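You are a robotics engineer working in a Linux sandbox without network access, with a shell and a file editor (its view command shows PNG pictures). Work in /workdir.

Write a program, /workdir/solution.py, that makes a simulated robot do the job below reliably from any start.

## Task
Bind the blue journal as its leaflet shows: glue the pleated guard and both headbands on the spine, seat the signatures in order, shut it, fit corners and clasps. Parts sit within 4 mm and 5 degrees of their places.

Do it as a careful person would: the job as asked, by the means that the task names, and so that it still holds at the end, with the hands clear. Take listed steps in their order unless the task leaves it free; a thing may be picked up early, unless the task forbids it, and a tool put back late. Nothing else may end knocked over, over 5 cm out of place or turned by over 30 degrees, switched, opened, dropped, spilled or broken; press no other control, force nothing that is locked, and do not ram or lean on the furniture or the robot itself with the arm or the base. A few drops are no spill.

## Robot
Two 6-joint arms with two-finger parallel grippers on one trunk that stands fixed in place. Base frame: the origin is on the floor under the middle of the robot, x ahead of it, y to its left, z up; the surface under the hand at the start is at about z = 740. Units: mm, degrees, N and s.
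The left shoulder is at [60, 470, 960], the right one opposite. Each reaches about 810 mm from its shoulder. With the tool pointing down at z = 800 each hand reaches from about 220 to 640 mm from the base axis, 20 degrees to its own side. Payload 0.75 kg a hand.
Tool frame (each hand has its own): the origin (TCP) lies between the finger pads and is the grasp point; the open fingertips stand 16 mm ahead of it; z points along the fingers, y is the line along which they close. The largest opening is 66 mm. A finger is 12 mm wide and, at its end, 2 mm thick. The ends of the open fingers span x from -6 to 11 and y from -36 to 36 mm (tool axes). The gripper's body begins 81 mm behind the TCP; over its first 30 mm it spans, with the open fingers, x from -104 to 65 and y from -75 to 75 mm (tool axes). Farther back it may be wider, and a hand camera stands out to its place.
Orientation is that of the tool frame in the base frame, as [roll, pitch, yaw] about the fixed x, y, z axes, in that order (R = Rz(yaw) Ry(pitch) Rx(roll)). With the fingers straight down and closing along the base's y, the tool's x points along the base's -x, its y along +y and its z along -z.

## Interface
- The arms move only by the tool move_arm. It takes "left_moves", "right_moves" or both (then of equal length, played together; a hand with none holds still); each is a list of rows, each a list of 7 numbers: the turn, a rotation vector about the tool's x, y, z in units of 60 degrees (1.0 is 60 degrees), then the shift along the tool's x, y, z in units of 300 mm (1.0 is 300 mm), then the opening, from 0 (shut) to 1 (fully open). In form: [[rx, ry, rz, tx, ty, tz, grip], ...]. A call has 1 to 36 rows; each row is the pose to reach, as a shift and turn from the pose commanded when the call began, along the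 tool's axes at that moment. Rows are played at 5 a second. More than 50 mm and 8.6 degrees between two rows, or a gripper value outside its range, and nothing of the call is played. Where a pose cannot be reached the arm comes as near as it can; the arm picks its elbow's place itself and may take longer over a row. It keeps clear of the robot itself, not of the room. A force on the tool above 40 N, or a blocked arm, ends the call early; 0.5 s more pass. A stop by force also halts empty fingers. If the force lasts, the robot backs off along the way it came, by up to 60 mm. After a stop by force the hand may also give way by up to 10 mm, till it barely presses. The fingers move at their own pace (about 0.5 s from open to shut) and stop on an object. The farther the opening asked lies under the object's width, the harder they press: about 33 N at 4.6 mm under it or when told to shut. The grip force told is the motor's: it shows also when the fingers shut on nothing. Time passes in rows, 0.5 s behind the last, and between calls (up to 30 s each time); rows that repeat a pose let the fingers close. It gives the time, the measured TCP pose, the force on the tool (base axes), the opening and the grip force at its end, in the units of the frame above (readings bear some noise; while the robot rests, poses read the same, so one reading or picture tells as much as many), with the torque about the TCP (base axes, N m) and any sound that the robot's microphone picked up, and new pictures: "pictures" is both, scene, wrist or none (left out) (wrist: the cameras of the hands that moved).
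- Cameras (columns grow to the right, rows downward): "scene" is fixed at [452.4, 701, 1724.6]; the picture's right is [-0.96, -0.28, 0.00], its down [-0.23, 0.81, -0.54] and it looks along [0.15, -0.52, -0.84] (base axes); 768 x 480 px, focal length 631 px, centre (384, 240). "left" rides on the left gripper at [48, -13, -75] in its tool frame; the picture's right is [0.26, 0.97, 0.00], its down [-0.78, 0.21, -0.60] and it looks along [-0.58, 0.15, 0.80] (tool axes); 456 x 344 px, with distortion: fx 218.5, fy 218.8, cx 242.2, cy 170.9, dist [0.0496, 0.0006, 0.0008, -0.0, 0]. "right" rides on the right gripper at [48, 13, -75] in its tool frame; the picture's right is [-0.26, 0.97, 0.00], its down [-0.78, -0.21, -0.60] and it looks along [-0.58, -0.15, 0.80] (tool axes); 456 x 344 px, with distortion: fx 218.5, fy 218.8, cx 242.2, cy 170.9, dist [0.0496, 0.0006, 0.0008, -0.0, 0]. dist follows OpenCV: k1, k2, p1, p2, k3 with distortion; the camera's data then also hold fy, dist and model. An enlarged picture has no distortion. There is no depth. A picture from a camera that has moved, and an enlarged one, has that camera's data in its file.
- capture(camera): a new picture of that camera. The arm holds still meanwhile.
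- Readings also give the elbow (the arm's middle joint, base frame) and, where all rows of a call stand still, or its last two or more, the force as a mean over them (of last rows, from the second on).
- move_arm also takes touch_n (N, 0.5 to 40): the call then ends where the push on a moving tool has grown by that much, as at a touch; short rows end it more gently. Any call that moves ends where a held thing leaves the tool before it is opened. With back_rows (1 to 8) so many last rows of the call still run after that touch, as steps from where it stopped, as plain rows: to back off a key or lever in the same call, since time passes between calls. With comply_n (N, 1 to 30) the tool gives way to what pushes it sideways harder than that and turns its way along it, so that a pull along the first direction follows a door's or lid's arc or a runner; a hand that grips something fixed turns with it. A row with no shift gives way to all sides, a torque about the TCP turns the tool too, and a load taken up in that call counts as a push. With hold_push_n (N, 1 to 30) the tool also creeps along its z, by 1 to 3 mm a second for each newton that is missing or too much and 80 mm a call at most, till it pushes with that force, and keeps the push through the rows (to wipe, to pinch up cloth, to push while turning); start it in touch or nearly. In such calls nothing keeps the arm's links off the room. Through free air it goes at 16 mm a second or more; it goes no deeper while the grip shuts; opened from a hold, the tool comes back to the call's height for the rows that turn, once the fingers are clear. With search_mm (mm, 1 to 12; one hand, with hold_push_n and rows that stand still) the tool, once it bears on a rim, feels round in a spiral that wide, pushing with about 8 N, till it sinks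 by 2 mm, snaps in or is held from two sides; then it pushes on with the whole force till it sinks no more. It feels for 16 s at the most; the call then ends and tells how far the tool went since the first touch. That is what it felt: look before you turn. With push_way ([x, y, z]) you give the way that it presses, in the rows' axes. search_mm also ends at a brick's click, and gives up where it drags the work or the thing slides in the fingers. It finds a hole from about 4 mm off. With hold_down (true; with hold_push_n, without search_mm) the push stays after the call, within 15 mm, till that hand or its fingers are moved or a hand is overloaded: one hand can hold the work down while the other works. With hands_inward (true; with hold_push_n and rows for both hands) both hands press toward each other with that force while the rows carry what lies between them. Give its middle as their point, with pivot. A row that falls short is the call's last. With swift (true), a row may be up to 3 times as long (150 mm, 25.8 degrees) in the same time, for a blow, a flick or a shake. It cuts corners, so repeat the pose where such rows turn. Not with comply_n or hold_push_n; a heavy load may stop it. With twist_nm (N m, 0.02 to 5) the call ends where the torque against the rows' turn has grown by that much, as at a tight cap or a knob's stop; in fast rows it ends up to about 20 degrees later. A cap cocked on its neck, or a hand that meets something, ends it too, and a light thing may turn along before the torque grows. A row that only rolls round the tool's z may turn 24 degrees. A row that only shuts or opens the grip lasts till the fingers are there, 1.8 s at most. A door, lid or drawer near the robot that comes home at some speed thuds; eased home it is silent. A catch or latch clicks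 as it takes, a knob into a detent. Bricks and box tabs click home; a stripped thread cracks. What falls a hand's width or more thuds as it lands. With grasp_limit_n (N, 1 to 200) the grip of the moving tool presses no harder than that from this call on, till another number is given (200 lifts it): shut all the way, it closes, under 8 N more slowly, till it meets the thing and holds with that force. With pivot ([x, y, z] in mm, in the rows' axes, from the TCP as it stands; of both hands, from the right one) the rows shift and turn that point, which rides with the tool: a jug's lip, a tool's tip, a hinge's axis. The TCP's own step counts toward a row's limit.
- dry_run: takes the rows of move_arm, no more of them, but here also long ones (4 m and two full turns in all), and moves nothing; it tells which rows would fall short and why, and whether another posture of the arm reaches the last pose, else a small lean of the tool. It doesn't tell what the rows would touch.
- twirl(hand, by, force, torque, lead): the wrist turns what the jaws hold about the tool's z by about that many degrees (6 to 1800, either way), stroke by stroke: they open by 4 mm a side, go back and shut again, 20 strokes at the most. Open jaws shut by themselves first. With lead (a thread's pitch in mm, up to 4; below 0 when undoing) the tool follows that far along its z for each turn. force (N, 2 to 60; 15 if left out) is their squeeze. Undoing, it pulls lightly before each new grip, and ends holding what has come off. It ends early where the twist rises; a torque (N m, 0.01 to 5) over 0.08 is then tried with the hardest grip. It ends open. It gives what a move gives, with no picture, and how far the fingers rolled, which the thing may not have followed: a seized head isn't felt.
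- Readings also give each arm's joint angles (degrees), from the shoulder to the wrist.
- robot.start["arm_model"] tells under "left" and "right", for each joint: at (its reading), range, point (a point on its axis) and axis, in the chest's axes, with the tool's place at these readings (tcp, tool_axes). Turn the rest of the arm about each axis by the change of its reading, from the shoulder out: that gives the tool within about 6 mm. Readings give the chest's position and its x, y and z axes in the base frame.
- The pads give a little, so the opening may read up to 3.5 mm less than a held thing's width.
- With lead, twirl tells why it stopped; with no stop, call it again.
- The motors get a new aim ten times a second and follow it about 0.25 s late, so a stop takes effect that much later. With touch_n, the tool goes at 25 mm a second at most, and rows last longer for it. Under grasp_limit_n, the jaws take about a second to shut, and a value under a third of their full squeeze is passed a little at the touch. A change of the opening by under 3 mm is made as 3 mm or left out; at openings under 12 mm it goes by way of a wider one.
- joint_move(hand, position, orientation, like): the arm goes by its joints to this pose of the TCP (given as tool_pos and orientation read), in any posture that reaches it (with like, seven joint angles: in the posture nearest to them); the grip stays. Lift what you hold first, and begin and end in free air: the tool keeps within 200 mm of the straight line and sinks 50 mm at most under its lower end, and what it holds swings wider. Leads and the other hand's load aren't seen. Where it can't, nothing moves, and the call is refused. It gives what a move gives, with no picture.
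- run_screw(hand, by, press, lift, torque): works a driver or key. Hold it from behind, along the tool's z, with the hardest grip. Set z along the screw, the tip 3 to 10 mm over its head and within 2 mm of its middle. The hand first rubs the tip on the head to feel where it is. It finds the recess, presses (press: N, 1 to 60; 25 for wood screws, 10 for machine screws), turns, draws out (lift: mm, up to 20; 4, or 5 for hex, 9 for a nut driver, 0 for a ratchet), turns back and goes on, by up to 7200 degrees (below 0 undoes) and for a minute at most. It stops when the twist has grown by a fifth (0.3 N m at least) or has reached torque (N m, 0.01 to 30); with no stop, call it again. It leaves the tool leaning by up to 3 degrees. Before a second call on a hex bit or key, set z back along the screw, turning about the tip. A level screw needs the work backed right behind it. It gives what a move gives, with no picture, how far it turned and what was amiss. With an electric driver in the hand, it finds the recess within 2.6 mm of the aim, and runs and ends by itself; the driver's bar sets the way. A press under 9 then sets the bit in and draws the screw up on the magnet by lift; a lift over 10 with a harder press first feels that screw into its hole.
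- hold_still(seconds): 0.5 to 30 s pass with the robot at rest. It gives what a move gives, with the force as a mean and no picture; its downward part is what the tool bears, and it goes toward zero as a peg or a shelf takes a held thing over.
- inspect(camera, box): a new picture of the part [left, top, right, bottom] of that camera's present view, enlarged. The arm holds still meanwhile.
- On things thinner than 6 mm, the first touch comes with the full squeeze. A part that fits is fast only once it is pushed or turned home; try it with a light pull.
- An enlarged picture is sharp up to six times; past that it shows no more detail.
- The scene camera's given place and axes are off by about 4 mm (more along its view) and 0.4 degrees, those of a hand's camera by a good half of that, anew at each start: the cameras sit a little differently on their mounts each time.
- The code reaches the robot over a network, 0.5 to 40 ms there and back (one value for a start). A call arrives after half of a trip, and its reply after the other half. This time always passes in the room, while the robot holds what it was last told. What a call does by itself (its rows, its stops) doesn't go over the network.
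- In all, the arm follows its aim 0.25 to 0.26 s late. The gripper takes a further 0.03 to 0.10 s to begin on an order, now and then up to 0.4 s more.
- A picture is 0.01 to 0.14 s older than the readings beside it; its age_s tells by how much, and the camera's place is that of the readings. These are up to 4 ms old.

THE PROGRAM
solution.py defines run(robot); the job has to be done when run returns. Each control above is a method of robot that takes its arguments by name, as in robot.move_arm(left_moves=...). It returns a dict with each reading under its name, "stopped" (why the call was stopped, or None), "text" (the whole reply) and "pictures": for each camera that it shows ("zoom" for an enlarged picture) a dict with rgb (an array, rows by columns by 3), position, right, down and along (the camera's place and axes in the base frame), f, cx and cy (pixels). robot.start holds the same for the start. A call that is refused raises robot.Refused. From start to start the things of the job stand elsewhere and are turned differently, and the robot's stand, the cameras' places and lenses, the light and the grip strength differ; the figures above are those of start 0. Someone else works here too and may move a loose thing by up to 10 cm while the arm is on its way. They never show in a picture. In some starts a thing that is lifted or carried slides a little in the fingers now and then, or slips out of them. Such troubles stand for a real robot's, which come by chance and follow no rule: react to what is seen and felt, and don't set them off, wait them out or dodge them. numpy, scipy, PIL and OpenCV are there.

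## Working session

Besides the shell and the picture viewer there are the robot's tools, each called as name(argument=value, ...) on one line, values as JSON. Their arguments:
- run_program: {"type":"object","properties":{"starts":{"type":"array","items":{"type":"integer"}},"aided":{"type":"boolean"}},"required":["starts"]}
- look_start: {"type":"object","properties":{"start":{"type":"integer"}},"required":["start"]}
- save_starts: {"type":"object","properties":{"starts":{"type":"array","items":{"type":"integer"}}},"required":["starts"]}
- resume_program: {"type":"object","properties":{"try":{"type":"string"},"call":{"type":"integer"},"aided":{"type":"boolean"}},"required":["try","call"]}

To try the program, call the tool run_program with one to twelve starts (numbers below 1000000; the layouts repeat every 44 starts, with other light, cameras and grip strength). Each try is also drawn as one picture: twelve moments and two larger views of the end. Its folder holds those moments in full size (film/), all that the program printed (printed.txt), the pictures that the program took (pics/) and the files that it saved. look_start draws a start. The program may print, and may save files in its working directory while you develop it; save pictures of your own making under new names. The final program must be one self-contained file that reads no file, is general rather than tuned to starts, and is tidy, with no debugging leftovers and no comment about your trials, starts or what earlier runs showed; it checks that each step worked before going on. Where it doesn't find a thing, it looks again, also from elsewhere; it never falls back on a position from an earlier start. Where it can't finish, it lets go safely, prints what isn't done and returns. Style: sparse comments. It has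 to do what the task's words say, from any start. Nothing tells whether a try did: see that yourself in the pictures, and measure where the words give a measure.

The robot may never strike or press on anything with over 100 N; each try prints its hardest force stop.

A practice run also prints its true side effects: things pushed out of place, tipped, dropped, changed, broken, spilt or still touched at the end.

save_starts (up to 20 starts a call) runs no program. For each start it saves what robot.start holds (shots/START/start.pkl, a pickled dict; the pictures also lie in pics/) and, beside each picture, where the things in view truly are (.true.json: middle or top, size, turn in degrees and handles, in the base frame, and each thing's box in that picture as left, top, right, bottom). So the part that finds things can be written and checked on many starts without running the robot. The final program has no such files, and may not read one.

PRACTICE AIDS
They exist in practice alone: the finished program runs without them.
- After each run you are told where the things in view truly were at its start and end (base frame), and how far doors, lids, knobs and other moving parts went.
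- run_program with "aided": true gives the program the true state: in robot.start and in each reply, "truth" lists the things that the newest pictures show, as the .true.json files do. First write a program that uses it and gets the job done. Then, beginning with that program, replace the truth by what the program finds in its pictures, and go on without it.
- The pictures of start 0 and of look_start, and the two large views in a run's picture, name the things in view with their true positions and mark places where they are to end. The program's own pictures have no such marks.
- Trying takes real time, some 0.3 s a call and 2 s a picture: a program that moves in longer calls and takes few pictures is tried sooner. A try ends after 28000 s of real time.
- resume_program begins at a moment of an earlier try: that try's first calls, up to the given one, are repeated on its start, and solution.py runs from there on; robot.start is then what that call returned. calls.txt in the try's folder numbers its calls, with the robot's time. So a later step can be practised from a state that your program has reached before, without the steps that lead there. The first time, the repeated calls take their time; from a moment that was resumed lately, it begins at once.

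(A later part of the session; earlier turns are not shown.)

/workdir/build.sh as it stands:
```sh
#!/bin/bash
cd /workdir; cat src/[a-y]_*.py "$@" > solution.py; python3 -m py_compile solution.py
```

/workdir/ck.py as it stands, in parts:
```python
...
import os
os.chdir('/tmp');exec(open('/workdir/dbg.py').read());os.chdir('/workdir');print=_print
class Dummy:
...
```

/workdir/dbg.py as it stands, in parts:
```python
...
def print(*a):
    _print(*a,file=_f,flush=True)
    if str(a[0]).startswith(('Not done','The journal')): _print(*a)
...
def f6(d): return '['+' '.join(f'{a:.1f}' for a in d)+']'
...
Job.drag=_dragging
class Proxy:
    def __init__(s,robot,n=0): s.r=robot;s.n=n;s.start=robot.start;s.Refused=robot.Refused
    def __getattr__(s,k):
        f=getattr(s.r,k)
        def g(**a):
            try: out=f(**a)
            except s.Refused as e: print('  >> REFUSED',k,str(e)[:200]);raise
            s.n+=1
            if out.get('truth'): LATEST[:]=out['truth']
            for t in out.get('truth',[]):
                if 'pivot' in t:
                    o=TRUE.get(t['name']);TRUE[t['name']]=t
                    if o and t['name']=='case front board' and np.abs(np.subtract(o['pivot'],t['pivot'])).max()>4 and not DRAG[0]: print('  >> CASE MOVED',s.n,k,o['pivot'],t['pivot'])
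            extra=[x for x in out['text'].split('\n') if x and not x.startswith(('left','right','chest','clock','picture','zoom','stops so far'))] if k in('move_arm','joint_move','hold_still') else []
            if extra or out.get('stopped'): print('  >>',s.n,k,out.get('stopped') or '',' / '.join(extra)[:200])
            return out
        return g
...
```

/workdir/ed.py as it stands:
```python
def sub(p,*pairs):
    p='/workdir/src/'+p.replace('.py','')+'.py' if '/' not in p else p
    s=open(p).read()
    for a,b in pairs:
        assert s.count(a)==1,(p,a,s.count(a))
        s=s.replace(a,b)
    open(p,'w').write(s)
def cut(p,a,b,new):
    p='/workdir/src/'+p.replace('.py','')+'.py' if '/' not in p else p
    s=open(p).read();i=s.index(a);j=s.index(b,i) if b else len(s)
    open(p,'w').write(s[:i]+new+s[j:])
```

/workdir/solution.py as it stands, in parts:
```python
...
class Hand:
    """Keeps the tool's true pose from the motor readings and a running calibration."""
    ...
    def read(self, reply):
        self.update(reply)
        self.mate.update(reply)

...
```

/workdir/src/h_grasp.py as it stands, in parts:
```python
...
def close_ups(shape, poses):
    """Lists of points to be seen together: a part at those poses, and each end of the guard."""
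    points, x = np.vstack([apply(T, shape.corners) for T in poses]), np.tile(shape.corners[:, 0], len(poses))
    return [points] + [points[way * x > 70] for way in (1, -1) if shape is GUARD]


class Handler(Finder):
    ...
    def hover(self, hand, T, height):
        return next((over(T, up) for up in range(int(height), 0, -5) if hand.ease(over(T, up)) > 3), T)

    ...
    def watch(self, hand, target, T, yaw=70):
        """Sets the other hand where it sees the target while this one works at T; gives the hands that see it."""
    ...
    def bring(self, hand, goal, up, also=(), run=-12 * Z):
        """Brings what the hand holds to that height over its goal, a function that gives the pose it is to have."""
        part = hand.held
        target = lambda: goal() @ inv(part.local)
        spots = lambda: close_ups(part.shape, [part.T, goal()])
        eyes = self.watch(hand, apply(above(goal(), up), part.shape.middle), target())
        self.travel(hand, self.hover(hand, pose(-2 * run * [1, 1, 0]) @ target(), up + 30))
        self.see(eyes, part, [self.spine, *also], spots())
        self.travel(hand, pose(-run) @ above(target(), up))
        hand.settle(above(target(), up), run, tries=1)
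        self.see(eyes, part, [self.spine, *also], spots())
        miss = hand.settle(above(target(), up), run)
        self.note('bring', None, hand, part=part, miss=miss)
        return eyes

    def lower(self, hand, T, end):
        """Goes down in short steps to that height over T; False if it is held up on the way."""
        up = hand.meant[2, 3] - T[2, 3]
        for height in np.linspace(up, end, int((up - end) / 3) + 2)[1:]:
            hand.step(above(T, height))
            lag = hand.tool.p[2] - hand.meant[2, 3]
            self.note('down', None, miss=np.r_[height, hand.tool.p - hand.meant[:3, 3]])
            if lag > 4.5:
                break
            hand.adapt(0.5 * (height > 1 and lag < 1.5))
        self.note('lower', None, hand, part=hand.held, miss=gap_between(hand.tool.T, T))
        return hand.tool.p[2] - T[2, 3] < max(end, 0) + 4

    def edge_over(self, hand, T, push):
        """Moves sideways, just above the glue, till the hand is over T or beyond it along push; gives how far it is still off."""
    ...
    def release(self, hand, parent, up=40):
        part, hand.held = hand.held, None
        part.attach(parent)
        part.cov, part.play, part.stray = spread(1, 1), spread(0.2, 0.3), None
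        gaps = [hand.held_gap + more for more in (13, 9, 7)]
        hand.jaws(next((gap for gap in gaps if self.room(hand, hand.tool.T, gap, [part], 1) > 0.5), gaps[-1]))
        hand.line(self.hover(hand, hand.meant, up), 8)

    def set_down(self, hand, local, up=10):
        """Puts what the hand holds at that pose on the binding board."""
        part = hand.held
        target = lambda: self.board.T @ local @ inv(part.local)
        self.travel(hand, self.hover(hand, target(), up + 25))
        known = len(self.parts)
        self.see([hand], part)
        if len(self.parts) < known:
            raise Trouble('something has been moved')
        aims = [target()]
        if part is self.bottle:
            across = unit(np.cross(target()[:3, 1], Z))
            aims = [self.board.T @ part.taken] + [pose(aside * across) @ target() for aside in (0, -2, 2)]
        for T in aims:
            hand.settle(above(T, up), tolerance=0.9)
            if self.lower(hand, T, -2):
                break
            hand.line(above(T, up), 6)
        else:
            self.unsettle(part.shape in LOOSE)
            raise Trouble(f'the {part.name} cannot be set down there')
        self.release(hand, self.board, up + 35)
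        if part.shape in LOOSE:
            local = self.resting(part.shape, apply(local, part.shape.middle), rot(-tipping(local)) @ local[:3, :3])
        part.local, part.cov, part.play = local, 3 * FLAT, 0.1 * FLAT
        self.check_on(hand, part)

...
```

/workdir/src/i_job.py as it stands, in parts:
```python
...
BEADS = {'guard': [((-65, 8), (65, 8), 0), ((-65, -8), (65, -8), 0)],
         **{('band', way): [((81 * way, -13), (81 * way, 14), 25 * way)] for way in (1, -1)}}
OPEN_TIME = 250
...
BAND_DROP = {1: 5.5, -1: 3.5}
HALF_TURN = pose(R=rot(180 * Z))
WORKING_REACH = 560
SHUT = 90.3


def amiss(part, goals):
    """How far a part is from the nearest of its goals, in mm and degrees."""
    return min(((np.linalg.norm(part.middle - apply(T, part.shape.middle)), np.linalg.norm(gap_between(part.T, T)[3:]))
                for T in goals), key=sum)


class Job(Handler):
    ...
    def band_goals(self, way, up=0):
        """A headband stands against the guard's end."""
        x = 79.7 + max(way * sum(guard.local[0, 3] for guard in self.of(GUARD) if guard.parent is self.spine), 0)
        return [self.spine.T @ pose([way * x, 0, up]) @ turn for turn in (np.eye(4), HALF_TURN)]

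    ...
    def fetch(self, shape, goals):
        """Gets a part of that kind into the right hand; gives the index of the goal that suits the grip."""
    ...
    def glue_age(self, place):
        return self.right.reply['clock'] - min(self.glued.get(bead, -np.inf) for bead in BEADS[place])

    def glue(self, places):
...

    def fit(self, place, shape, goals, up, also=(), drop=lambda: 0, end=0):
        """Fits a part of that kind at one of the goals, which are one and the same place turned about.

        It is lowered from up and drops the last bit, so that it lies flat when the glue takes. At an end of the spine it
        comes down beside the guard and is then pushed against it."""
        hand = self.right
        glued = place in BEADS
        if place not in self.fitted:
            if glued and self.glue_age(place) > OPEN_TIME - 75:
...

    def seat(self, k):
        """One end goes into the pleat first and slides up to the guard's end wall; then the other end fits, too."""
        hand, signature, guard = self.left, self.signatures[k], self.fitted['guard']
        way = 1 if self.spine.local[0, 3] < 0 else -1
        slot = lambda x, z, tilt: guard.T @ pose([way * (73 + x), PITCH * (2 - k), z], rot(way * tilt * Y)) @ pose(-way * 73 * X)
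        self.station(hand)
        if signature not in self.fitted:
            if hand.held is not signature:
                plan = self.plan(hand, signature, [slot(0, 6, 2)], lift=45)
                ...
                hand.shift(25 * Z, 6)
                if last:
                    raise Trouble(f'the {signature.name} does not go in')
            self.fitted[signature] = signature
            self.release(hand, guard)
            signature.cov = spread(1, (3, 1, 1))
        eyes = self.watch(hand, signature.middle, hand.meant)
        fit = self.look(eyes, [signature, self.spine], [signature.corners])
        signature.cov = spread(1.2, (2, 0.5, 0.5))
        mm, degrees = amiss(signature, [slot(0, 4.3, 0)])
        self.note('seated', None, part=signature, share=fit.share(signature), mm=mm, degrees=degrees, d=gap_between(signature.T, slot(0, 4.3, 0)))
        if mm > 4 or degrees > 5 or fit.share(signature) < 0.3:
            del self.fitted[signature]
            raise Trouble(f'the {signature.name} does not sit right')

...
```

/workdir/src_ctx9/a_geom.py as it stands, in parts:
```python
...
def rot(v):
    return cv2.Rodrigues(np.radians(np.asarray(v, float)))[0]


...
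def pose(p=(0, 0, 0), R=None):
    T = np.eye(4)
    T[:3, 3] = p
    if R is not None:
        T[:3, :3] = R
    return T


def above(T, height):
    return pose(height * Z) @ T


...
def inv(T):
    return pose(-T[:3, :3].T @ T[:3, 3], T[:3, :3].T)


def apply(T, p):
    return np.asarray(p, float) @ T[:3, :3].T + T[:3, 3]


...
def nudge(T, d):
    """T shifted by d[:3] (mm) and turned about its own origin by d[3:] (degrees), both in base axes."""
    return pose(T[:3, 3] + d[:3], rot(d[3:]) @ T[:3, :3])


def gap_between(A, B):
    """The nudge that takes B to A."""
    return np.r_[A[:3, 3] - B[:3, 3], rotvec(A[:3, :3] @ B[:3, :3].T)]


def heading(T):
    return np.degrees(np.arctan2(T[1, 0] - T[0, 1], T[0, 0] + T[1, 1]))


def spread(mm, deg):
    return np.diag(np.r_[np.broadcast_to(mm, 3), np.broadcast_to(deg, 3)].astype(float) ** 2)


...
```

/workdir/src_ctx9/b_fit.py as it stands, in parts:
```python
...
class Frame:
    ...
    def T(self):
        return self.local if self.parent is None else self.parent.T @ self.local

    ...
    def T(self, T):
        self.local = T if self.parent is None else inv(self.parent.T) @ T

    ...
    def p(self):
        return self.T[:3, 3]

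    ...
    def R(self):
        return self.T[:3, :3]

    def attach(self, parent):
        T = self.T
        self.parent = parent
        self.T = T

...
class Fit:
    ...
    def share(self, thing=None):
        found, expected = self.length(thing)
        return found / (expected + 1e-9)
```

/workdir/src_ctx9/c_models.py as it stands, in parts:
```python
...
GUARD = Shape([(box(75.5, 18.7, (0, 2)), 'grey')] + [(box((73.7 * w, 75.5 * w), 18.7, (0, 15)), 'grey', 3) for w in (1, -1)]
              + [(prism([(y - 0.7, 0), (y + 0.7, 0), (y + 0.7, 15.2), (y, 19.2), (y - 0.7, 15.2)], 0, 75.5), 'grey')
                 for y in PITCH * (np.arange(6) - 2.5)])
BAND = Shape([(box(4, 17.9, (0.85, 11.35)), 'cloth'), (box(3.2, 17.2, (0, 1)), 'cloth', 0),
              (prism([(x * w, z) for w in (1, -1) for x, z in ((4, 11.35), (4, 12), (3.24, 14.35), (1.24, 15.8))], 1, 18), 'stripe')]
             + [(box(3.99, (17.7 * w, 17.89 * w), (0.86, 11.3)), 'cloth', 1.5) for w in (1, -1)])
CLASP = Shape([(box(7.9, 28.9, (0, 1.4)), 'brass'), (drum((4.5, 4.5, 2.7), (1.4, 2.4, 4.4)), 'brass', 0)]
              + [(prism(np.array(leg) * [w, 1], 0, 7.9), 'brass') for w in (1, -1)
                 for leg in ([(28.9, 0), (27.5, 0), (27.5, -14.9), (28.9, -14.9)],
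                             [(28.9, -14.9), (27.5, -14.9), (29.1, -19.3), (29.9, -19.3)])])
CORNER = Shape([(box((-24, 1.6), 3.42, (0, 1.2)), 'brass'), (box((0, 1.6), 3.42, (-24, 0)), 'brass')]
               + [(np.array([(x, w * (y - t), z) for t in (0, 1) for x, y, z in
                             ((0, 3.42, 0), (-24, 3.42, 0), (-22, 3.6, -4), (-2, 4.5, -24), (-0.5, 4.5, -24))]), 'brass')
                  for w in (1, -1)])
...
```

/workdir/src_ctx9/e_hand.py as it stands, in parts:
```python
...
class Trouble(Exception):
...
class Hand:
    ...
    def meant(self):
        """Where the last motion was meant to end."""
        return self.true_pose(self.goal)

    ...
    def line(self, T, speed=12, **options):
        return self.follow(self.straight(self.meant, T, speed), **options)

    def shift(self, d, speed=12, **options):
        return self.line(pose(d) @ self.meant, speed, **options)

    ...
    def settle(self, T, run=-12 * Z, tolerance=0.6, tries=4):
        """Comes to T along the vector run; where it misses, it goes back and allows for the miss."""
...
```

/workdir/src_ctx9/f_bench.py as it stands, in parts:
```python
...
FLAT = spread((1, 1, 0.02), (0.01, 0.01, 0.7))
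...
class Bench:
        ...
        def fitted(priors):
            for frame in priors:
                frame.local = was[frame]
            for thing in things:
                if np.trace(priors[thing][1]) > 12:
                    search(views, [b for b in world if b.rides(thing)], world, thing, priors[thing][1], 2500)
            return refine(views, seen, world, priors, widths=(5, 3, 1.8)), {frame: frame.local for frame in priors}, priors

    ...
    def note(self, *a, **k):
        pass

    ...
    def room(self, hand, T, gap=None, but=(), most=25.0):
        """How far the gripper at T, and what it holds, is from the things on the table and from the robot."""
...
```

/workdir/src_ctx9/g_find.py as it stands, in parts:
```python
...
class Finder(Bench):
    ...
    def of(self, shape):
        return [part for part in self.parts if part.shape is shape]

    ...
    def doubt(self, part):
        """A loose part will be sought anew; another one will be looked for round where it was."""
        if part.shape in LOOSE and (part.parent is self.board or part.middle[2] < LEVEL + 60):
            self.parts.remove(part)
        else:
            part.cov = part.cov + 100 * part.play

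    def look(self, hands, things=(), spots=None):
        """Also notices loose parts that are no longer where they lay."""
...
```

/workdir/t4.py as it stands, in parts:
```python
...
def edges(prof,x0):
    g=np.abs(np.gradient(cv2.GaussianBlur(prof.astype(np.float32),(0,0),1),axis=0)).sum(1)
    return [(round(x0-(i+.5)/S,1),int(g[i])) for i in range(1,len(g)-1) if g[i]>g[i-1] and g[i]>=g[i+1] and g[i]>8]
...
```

```bash
cd /workdir && cp -r src src_ctx11 && cat > e12.py <<'EOF'
from ed import *
sub('h_grasp',
('"""Goes down in short steps to that height over T; False if it is held up on the way."""','"""Goes down in short steps to that height over T, unless it is held up; gives how far it stays above that."""'),
("return hand.tool.p[2] - T[2, 3] < max(end, 0) + 4","return hand.tool.p[2] - T[2, 3] - end"),
("if self.lower(hand, T, -2):","if self.lower(hand, T, -2) < 6:"),
("            if lag > 4.5:\n","            if lag > 4.5 + 2 * (height < up - 12):\n"),
("""        self.note('bring', None, hand, part=part, miss=miss)
        return eyes
""","""        self.note('bring', None, hand, part=part, miss=miss)
"""))
cut('i_job',"    def fit(self, place","    def seat(self, k)",'''    def fit(self, place, shape, goals, put_on, also=(), drop=0):
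        """Fits a part of that kind at one of the goals, which are one and the same place turned about.

        put_on(goal, tries) brings it to where it can be let go, drop over the goal, and tells whether that worked."""
        hand, glued = self.right, place in BEADS
        if place not in self.fitted:
            if glued and self.glue_age(place) > OPEN_TIME - 75:
                self.glue([other for other in BEADS if other not in self.fitted and (other == 'guard') == (place == 'guard')])
            k = self.fetch(shape, lambda: [above(T, drop) for T in goals()])
            part, goal = hand.held, lambda: goals()[k]
            for tries in range(3):
                if put_on(goal, tries):
                    break
                hand.shift(((goal() @ inv(part.local))[2, 3] + 32 - hand.meant[2, 3]) * Z, 5)
            else:
                raise Trouble(f'the {part.name} did not go on')
            if glued and self.glue_age(place) > OPEN_TIME:
                raise Trouble('the glue has stood too long')
            self.note('letgo', None, part=part, miss=gap_between(part.T, goal()), age=self.glue_age(place) if glued else 0)
            self.spine.cov = self.spine.cov + FLAT * (shape is BAND)
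            self.fitted[place] = part
            self.release(hand, self.spine)
            part.T = nudge(goal(), gap_between(part.T, goal()) * [1, 1, 0, 0, 0, 1])
        self.verify(place, goals, also)

    def verify(self, place, goals, also):
        """Looks at how a part sits, and from elsewhere if it seems not to. One that is stuck nearly right has to stay."""
        hand, part, glued = self.right, self.fitted[place], place in BEADS
        landed, tilt = part.local, 0.3 if glued else 1.5
        part.play, part.stray = spread((0.2, 0.2, 0.05), (0.03, 0.03, 0.2)), spread(4, 10)
        for yaw in (70, 35):
            part.local, part.cov = landed, spread((1, 1, 0.6), (tilt, tilt, 1))
            eyes = self.watch(hand, part.middle, hand.meant, yaw)
            seen = self.look(eyes, [part, self.spine, *also], close_ups(part.shape, [part.T])).share(part)
            mm, degrees = amiss(part, goals())
            self.note('fitted', None, part=part, share=seen, mm=mm, degrees=degrees)
            if part.shape is not GUARD:
                part.cov = NO_MARK
            if seen > 0.3 and mm < 3.7 and degrees < (8 if part.shape is CORNER else 4.7):
                return
            hand.line(self.hover(hand, hand.meant, 25), 10)
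        if glued and seen > 0.3 and mm < 8 and degrees < 30:
            return self.flaws.append(f'the {part.name} is not quite in its place')
        del self.fitted[place]
        if seen <= 0.3:
            part.attach(self.board)
            self.doubt(part)
        raise Trouble(f'the {part.name} does not sit right')

    def fit_guard(self):
        hand = self.right

        def put_on(goal, tries):
            """It drops the last bit, so that it lies flat when the glue takes."""
            self.bring(hand, goal, 11)
            for limit in np.linspace(0.4, 1, 6) + tries / 2:
                miss = hand.settle(above(goal() @ inv(hand.held.local), 5), -7 * Z, tries=1)
                self.note('down', None, miss=np.r_[limit, -miss[:3]])
                if np.linalg.norm(miss * [0.5, 1, 0.2, 0.3, 0.3, 0.6]) < limit:
                    return True
            return False

        self.fit('guard', GUARD, self.guard_goals, put_on, drop=5)
        guard = self.fitted['guard']
        if abs(heading(guard.local)) > 90:
            guard.local = guard.local @ HALF_TURN
        guard.play, guard.stray = spread(0.03, 0.03), spread(1, 1)

    def fit_band(self, way):
        hand, guards = self.right, self.of(GUARD)

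        def put_on(goal, tries):
            """It comes down beside the guard, as low as the fingers clear that, and is moved against it."""
            outward = way * self.spine.R[:, 0]
            at = lambda out: pose(out * outward) @ goal() @ inv(hand.held.local)
            self.bring(hand, lambda: pose(2.5 * outward) @ goal(), 21, guards)
            drop = next((up for up in np.arange(4, 7.5, 0.5) if self.room(hand, above(at(0.7), up), but=[hand.held], most=1) > 0.1), 7.5)
            return self.lower(hand, at(2.5), drop) < 4 and self.edge_over(hand, at(-1), -outward) < (1.6, 2.4, np.inf)[tries]

        self.fit(('band', way), BAND, lambda: self.band_goals(way), put_on, guards, BAND_DROP[way])

    def slip_on(self, goal, tries, up, aside=0 * X):
        """Lowers a clasp or a corner over the boards' edges."""
        hand = self.right
        target = lambda: pose((1 + 0.6 * tries) * aside) @ goal()
        self.bring(hand, target, up, self.covers)
        return self.lower(hand, target() @ inv(hand.held.local), 0) < 5 + 2 * tries

    def fit_clasp(self, x):
        def goals():
            middle = np.mean([apply(cover.T, [0, 112.3, -2]) for cover in self.covers], 0)
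            return [pose(middle, self.spine.R) @ pose(x * X) @ turn for turn in (np.eye(4), HALF_TURN)]

        self.fit(('clasp', x), CLASP, goals, partial(self.slip_on, up=24), self.covers)

    def fit_corner(self, cover, way):
        """It is kept a little off the board's end, where it would jam."""
        place = pose([85 * way, 112, -2], rot(-90 * X) @ rot(90 * (1 - way) * Z))
        self.fit((cover, way), CORNER, lambda: [cover.T @ place], partial(self.slip_on, up=28, aside=way * cover.R[:, 0]), self.covers)
        self.fitted[cover, way].attach(cover)

''')
sub('i_job',
("SHUT = 90.3\n","SHUT = 90.3\n# Parts that may shift where they sit are too unsure to find a camera by.\nNO_MARK = spread(1.2, 1)\n"),
("signature.cov = spread(1.2, (2, 0.5, 0.5))","signature.cov = NO_MARK"))
EOF
python3 e12.py && grep -n "parent is self.spine\|\.rides(self.spine)" src/*.py; sed -n 1,400p src/g_find.py
```

```text
src/i_job.py:94:        return [part for part in parts if part.parent is self.spine] or parts
src/i_job.py:114:        x = 79.7 + max(way * sum(guard.local[0, 3] for guard in self.of(GUARD) if guard.parent is self.spine), 0)
src/i_job.py:462:        before, lay, case = self.board.T, self.spine.local, [b for b in self.things() if b.rides(self.spine)]


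# ---------------------------------------------------------------- finding the loose parts

UPRIGHT, ON_SIDE = np.eye(3), rot(90 * Y)
LOOSE = {GUARD: ('pleated guard', 1), BAND: ('headband', 2), CLASP: ('clasp', 2)}
FACES = {GUARD: [(UPRIGHT, 180)], BAND: [(UPRIGHT, 180), (ON_SIDE, 360)], CLASP: [(UPRIGHT, 180), (ON_SIDE, 360)]}
TILTS = np.array([rot((a, b, 0)) for a, b in product(range(-32, 33), repeat=2)
                  if 0 < np.hypot(a, b) <= 32 and (a * b == 0 or a % 8 == b % 8 == 0)])
# Pleats and stripes repeat by this much, so a fit may be off by one of them.
REPEAT = {GUARD: PITCH, BAND: 4.4}
# Where the right hand looks for loose parts: the spot on the binding board, distance, dip and direction.
OUTLOOKS = [((10, -280), 380, 65, 0), ((-130, -260), 340, 78, 0), ((-130, -20), 340, 70, 30), ((140, -280), 280, 60, 45),
            ((-90, -370), 260, 88, 0), ((60, -380), 260, 60, -35), ((190, -130), 300, 60, 30), ((0, -60), 330, 60, 45),
            ((-110, -330), 260, 60, 60), ((-110, 150), 380, 55, 60)]
DETAIL = []
SURE = 0.63
BARE = ('wood', 'mat', 'block', 'cream', 'lining')


def on_deck(p, margin=0):
    return (np.abs(p[..., 0] + 20) < 142 - margin) & (np.abs(p[..., 1]) < 390 - margin)


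def tipping(T):
    """The turn by which a lying part is off the level."""
    up = T[:3, np.abs(T[2, :3]).argmax()]
    return unit(np.cross(Z, up * np.sign(up[2]))) * np.degrees(np.arccos(min(abs(up[2]), 1)))


def lying(part, mm, degrees):
    """How unsure the pose of a lying part is: it slides and turns on what bears it, and rocks if it is tipped over an edge."""
    tilt = tipping(part.T)
    tipped = np.linalg.norm(tilt) > 2
    rock = np.r_[0, 0, 0, unit(tilt) * degrees / 40] * tipped
    cov = turned(spread((mm, mm, mm / (4 if tipped else 40)), (0.03, 0.03, degrees)), rot(tilt)) + np.outer(rock, rock)
    reach = carry(part.p - part.middle)
    return reach @ cov @ reach.T


class Chart:
    """A view laid out on a level grid over the binding board, to tell parts by their colours."""

    def __init__(self, view, world, board, middle, reach, step, wood=None):
        x, y = np.meshgrid(*(np.arange(m - r, m + r, step) for m, r in zip(middle, reach)))
        self.view, self.step, self.points = view, step, np.dstack([x, y, np.full_like(x, DECK + 8)])
        p = apply(board.T, self.points)
        self.uv, depth = view.project(p)
        seen, stuff = view.inside(self.uv, 1) & (depth > 20) & (np.linalg.norm(p - view.camera.p, axis=-1) < 520), np.full(x.shape, -1)
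        stuff[seen] = view.cast(world, self.uv[seen])[2]
        self.bare, self.mat = (cv2.erode(np.uint8(np.isin(stuff, [STUFF.index(name) for name in names])), np.ones((3, 3), np.uint8))
                               for names in (BARE, ['mat']))
        colour, deck = np.log(view.sample(self.uv) + 14), stuff == STUFF.index('wood')
        self.wood = np.median(colour[deck], 0) if wood is None and deck.any() else wood
        red, green, blue = (colour - (np.log(COLOUR['wood']) if self.wood is None else self.wood)).transpose(2, 0, 1)
        pink = red + blue - 2 * green
        glare = deck & (colour[..., :2].min(-1) > np.log(256))
        self.cues = {BAND: pink > 0.24, CLASP: (pink < -0.19) & (red - green > -0.22) | glare,
                     GUARD: (blue - red > 0.08) & (red - green > -0.17) & (red < -0.35)}
        self.pale = (pink > 0.14) & (red > -0.8) | (blue - red > 0.15) & (red > -0.3) & (self.mat > 0)

    def hints(self, shape):
        """Spots that have the colours of that kind of part while nothing known stands there."""
        least, usual = {BAND: (4, 35), CLASP: (20, 130), GUARD: (120, 650)}[shape]
        _, _, stats, middles = cv2.connectedComponentsWithStats(self.bare * (self.pale if shape is BAND else self.cues[shape]))
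        blobs = [(abs(np.log(area / usual)), k) for k, area in enumerate(stats[:, 4]) if k and least <= area < 4 * usual]
        return [self.points[0, 0] + self.step * np.r_[middles[k], 0] for _, k in sorted(blobs)[:5]]

    def single_out(self, shape):
        """Keeps to the patch of the part's colour that is largest and nearest the middle."""
        mask = cv2.morphologyEx(self.cues[shape] * self.bare, cv2.MORPH_CLOSE, np.ones((5, 5), np.uint8))
        n, labels, stats, middles = cv2.connectedComponentsWithStats(mask)
        off = np.linalg.norm(middles / len(mask) - 0.5, axis=1)
        self.patch = labels == (1 + np.argmax(stats[1:, 4] * np.exp(-(off[1:] / 0.2) ** 2)) if n > 1 else -1)
        self.patch &= self.bare > 0
        return self

    def covered(self, part):
        """The cells that the coloured bits of the part would cover."""
        stuff = self.view.cast([part], self.uv.reshape(-1, 2))[2].reshape(self.bare.shape)
        return (stuff >= 0) & (stuff != STUFF.index('cloth')) & (self.bare > 0)

    def overlap(self, part):
        covered = self.covered(part)
        return (2 * (covered & self.patch).sum() + 10) / (covered.sum() + self.patch.sum() + 20)

    def offset(self, part):
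        """The shift (board frame) that would bring the part onto the patch."""
        covered = self.covered(part)
        return self.points[self.patch].mean(0) - self.points[covered].mean(0) if covered.any() and self.patch.any() else np.zeros(3)


class Finder(Bench):
    def ground(self, p):
        """The height of what lies under points (board frame)."""
        case = apply(inv(self.board.T), np.vstack([c.corners for c in self.covers]))
        on_case = ((p[..., :2] > case.min(0)[:2]) & (p[..., :2] < case.max(0)[:2])).all(-1)
        return np.where(on_case, 0, np.where(on_deck(p), DECK, MAT))

    def rests(self, shape, spot, R):
        """The ways for a part to lie with its middle about over the spot: flat, or tipped over an edge (board frame)."""
        under = (shape.probes - shape.middle) @ R.T
        under = under[under[:, 2] < under[:, 2].min() + 3]
        sides = ConvexHull(under[:, :2]).equations
        under = under[(under[:, :2] @ sides[:, :2].T + sides[:, 2]).max(1) > -1.2]
        under = under[np.argsort(under[:, 2])]
        under, spot, ways = under[np.unique(under[:, :2] // 1.5, axis=0, return_index=True)[1]], spot * [1, 1, 0], {}
        shifts = np.vstack([np.zeros(3), box(2.5, 2.5, 0)[::2]])
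        for shift, ground in zip(shifts, self.ground(under + spot + shifts[:, None])):
            high, low = ground.max(), ground.min()
            borne = under[ground == high, :2]
            flat = (borne.min(0) < 0).all() and (borne.max(0) > 0).all()
            if (flat, high) not in ways:
                tilt, height = UPRIGHT, high - ((shape.corners - shape.middle) @ R[2]).min()
                if not flat:
                    p = under @ TILTS.transpose(0, 2, 1) + spot + shift
                    foot, prop = (low - p[..., 2]).max(1), np.where(self.ground(p) == high, high - p[..., 2], -99).max(1)
                    k = np.argmin(np.maximum(foot, prop) + 2 * np.abs(foot - prop))
                    tilt, height = TILTS[k], max(foot[k], prop[k])
                ways[flat, high] = pose(spot + height * Z - tilt @ R @ shape.middle, tilt @ R)
        return ways

    def resting(self, shape, spot, R):
        return next(iter(self.rests(shape, spot, R).values()))

    def guesses(self, chart, part, spot):
        """Level poses of the part near the spot that would cover the chart's patch."""
        shape = part.shape
        for face, turn in FACES[shape]:
            found = []
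            for R in (rot(yaw * Z) @ face for yaw in range(0, turn, 5 if shape is GUARD else 10)):
                part.local = pose([*spot[:2], DECK + 8] - R @ shape.middle, R)
                for _ in range(2):
                    part.local = pose(chart.offset(part)) @ part.local
                found.append((chart.overlap(part), part.local))
            yield from (local for _, local in sorted(found, key=lambda option: -option[0])[:3])

    def lays(self, shape, view, local):
        """The ways for a part to rest so that the view shows it about as at that pose."""
        eye, R, ways = apply(inv(self.board.T), view.camera.p), rot(-tipping(local)) @ local[:3, :3], {}
        ray = apply(local, shape.middle) - eye
        for height in np.ptp(shape.corners @ R[2]) / 2 + np.r_[MAT:DECK + 1, 0]:
            for way, rest in self.rests(shape, eye + ray * (height - eye[2]) / ray[2], R).items():
                miss = abs(apply(rest, shape.middle)[2] - height)
                if miss < ways.get(way, (1.2,))[0]:
                    ways[way] = miss, rest
        return [rest for _, rest in ways.values()]

    def near_edge(self, part):
        return np.ptp(self.ground(apply(part.local, part.shape.probes) + box(3, 3, 0)[:, None])) > 0

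    def identify(self, charts, part, spot):
        """Lays the part where it fits the charts best near the spot; gives how well that is."""
        world, views = self.things(), [chart.view for chart in charts]
        earlier = {view.camera: (view.camera.T, spread(1.5, 0.01)) for view in views[:-1]}

        def tried(local, doubt):
            part.local = local
            search(views, [part], world, part, lying(part, doubt, min(2 + 2 * doubt, 6)), 700)
            fit = refine(views, [part], world, {part: (self.board.T @ local, lying(part, 2 + doubt, 6)), **earlier})
            whole = sum(e.weight.sum() * e.spacing for e in outline(views, [part], [], margin=-1e4))
            score = fit.share() * min(fit.length()[1] / (0.6 * whole + 1), 1)
            DETAIL.append((score, [chart.overlap(part) for chart in charts]))
            score = score ** 0.75 * np.mean([chart.overlap(part) for chart in charts]) ** 0.25
            for camera, (T, _) in earlier.items():
                camera.T = T
            return score, part.local, fit.cov[part] + 0.2 / len(views) ** 2 * lying(part, 2, 6)

        shape, rank = part.shape, lambda options: sorted(options, key=lambda option: -option[0])
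        found = rank(tried(rest, doubt) for chart in charts for local in self.guesses(chart, part, spot)
                     for rest in self.lays(shape, chart.view, local) for doubt in (0.4, 1 + shape.radius / 20))
        shifts = {way * REPEAT.get(shape, 0) for way in (0, 1, -1)}
        found = rank(tried(rest, 0.5) for score, local, _ in found[:3] if score > 0.3 for shift in shifts
                     for rest in self.lays(shape, views[-1], local @ pose(shift * Y)))
        if not found:
            return 0
        score, part.local, cov = found[0]
        part.cov, part.play = (turned(c, self.board.R.T) for c in (cov, lying(part, 0.3, 0.3)))
        return score

    def of(self, shape):
        return [part for part in self.parts if part.shape is shape]

    def missing(self, shapes=LOOSE):
        return [shape for shape in shapes if len(self.of(shape)) < LOOSE[shape][1]]

    def settled(self, part):
        """Whether the part lies flat on the binding board, so that it rides along."""
        p = apply(inv(self.board.T), part.corners)
        return p[:, 2].min() > DECK - 1.5 and on_deck(p, -20).all() and on_deck(p.mean(0), 4)

    def doubt(self, part):
        """A loose part will be sought anew; another one will be looked for round where it was."""
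        if part.shape in LOOSE and (part.parent is self.board or part.middle[2] < LEVEL + 60):
            self.parts.remove(part)
        else:
            part.cov = part.cov + 100 * part.play

    def look(self, hands, things=(), spots=None):
        """Also notices loose parts that are no longer where they lay."""
        fit = super().look(hands, things, spots)
        for part in self.things(things):
            if part.shape in LOOSE and part.parent is self.board and fit.length(part)[1] > 90 and fit.share(part) < 0.3 * fit.share():
                self.note('GONE', None, part=part, share=fit.share(part), n=fit.length(part)[1])
                self.doubt(part)
        return fit

    def close_up(self, hand, shape, spot, wood):
        reach = shape.radius + 14
        view = hand.picture(apply(self.board.T, spot + box(reach, reach, 8)))
        view.camera, view.blinds = Frame(view.camera.T), [Body(b.name, b.shape, b.T) for b in self.arms()]
        level = spot + (spot - apply(inv(self.board.T), view.camera.p)) * (spot[2] - DECK - 8) / (view.camera.p[2] - LEVEL - spot[2])
        return Chart(view, self.everything(), self.board, level, (reach, reach), reach / 36, wood).single_out(shape)

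    def spot_parts(self, hand):
        """Adds the missing parts that the hand sees; a doubtful one gets a second look from the side."""
        whole, leads = Chart(self.look([hand]).views[0], self.everything(), self.board, (30, -15), (260, 455), 3), []
        for shape in self.missing():
            sure = len(self.of(shape))
            for spot in whole.hints(shape):
                if sure < LOOSE[shape][1]:
                    part, chart = Body(LOOSE[shape][0], shape, parent=self.board), self.close_up(hand, shape, spot, whole.wood)
                    score = self.identify([chart], part, spot)
                    self.note('lead', chart.view, hand, part=part, score=score, spot=spot)
                    leads.append((score, part, chart))
                    sure += score > SURE
        for score, part, chart in sorted(leads, key=lambda lead: -lead[0]):
            spot = apply(part.local, part.shape.middle)
            known = any((np.abs(apply(inv(other.T), part.middle) - other.shape.middle) < other.shape.high - other.shape.middle + 2).all()
                        for other in self.parts)
            if known or score < 0.4 or not self.missing([part.shape]):
                continue
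            least = SURE
            if score < least or self.near_edge(part):
                around = np.vstack([np.zeros(3), 12 * np.array([X, -X, Y, -Y])])
                seen_from = np.degrees(np.arctan2(*(part.middle - chart.view.camera.p)[1::-1]))
                sides = sorted((70, -45, 15), key=lambda yaw: -min(abs(yaw - seen_from), 70))
                poses = (self.viewpoint(hand, part.middle + 6 * Z, 200 + part.shape.radius, 52, yaw, around=around) for yaw in sides)
                if any(T is not None and self.get_to(hand, T) for T in poses):
                    self.look([hand])
                    second = self.close_up(hand, part.shape, spot, whole.wood)
                    score, least = self.identify([chart, second], part, spot), 0.47
                    self.note('second', second.view, hand, part=part, score=score, spot=spot)
            if score > least:
                self.parts.append(part)

    def survey(self, shapes=LOOSE):
        """Looks from one place after the other till all parts of these kinds are known."""
        hand = self.right
        for spot, distance, dip, yaw in OUTLOOKS:
            T = self.viewpoint(hand, apply(self.board.T, [*spot, DECK + 10]), distance, dip, yaw) if self.missing(shapes) else None
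            if T is not None and self.get_to(hand, T):
                if not hand.held and hand.grip < 1:
                    hand.jaws(66)
                self.spot_parts(hand)

    def need(self, shapes):
        self.survey(shapes)
        if self.missing(shapes):
            raise Trouble(f'a {LOOSE[self.missing(shapes)[0]][0]} is not to be found')

    def read_rack(self, signatures):
        """Sorts the signatures into the rack's slots by the colours of their tabs."""
        hand = self.left
        T = self.viewpoint(hand, apply(self.board.T, [-10, RACK[2] - 30, 75]), 260, 62, -15)
        if T is None:
            raise Trouble('the rack cannot be seen')
        self.travel(hand, T)
        self.look([hand])
        view = hand.picture(np.vstack([s.corners[s.corners[:, 2] > LEVEL + 50] for s in signatures]))
        patch = np.array(list(product((-5, 0, 5), range(-8, 9, 2), (96, 100, 104)))) + [-10, 0, DECK]
        cost = np.zeros((len(ORDER), len(RACK)))
        for (i, colour), (j, y) in product(enumerate(ORDER), enumerate(RACK)):
            seen = tone(view.sample(view.project(apply(self.board.T, patch + [TAB[colour], y, 0]))[0][None])[0])
            cost[i, j] = np.percentile(np.linalg.norm((seen - tone(COLOUR[colour]))[:, 1:], axis=1), 15)
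        for signature, j in zip(signatures, linear_sum_assignment(cost)[1]):
            signature.local = signature.origin = pose([-10, RACK[j], DECK])
        self.note('rack', view, hand, slots=linear_sum_assignment(cost)[1], cost=cost.min(1), next=np.sort(cost, 1)[:, 1])
```

```bash
cd /workdir && python3 - <<'EOF'
from ed import *
sub('/workdir/dbg.py',("class Proxy:","""_jaws=Hand.jaws
def _jw(h,gap,**o):
    T=h.tool.T;was=h.grip;r=_jaws(h,gap,**o)
    if was==0: print('  opened',f6(gap_between(h.tool.T,T)))
    return r
Hand.jaws=_jw
class Proxy:"""))
EOF
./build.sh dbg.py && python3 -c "
import ast;ast.parse(open('solution.py').read())" && python3 -m pyflakes solution.py 2>/dev/null | head
```

```text
(no output)
```

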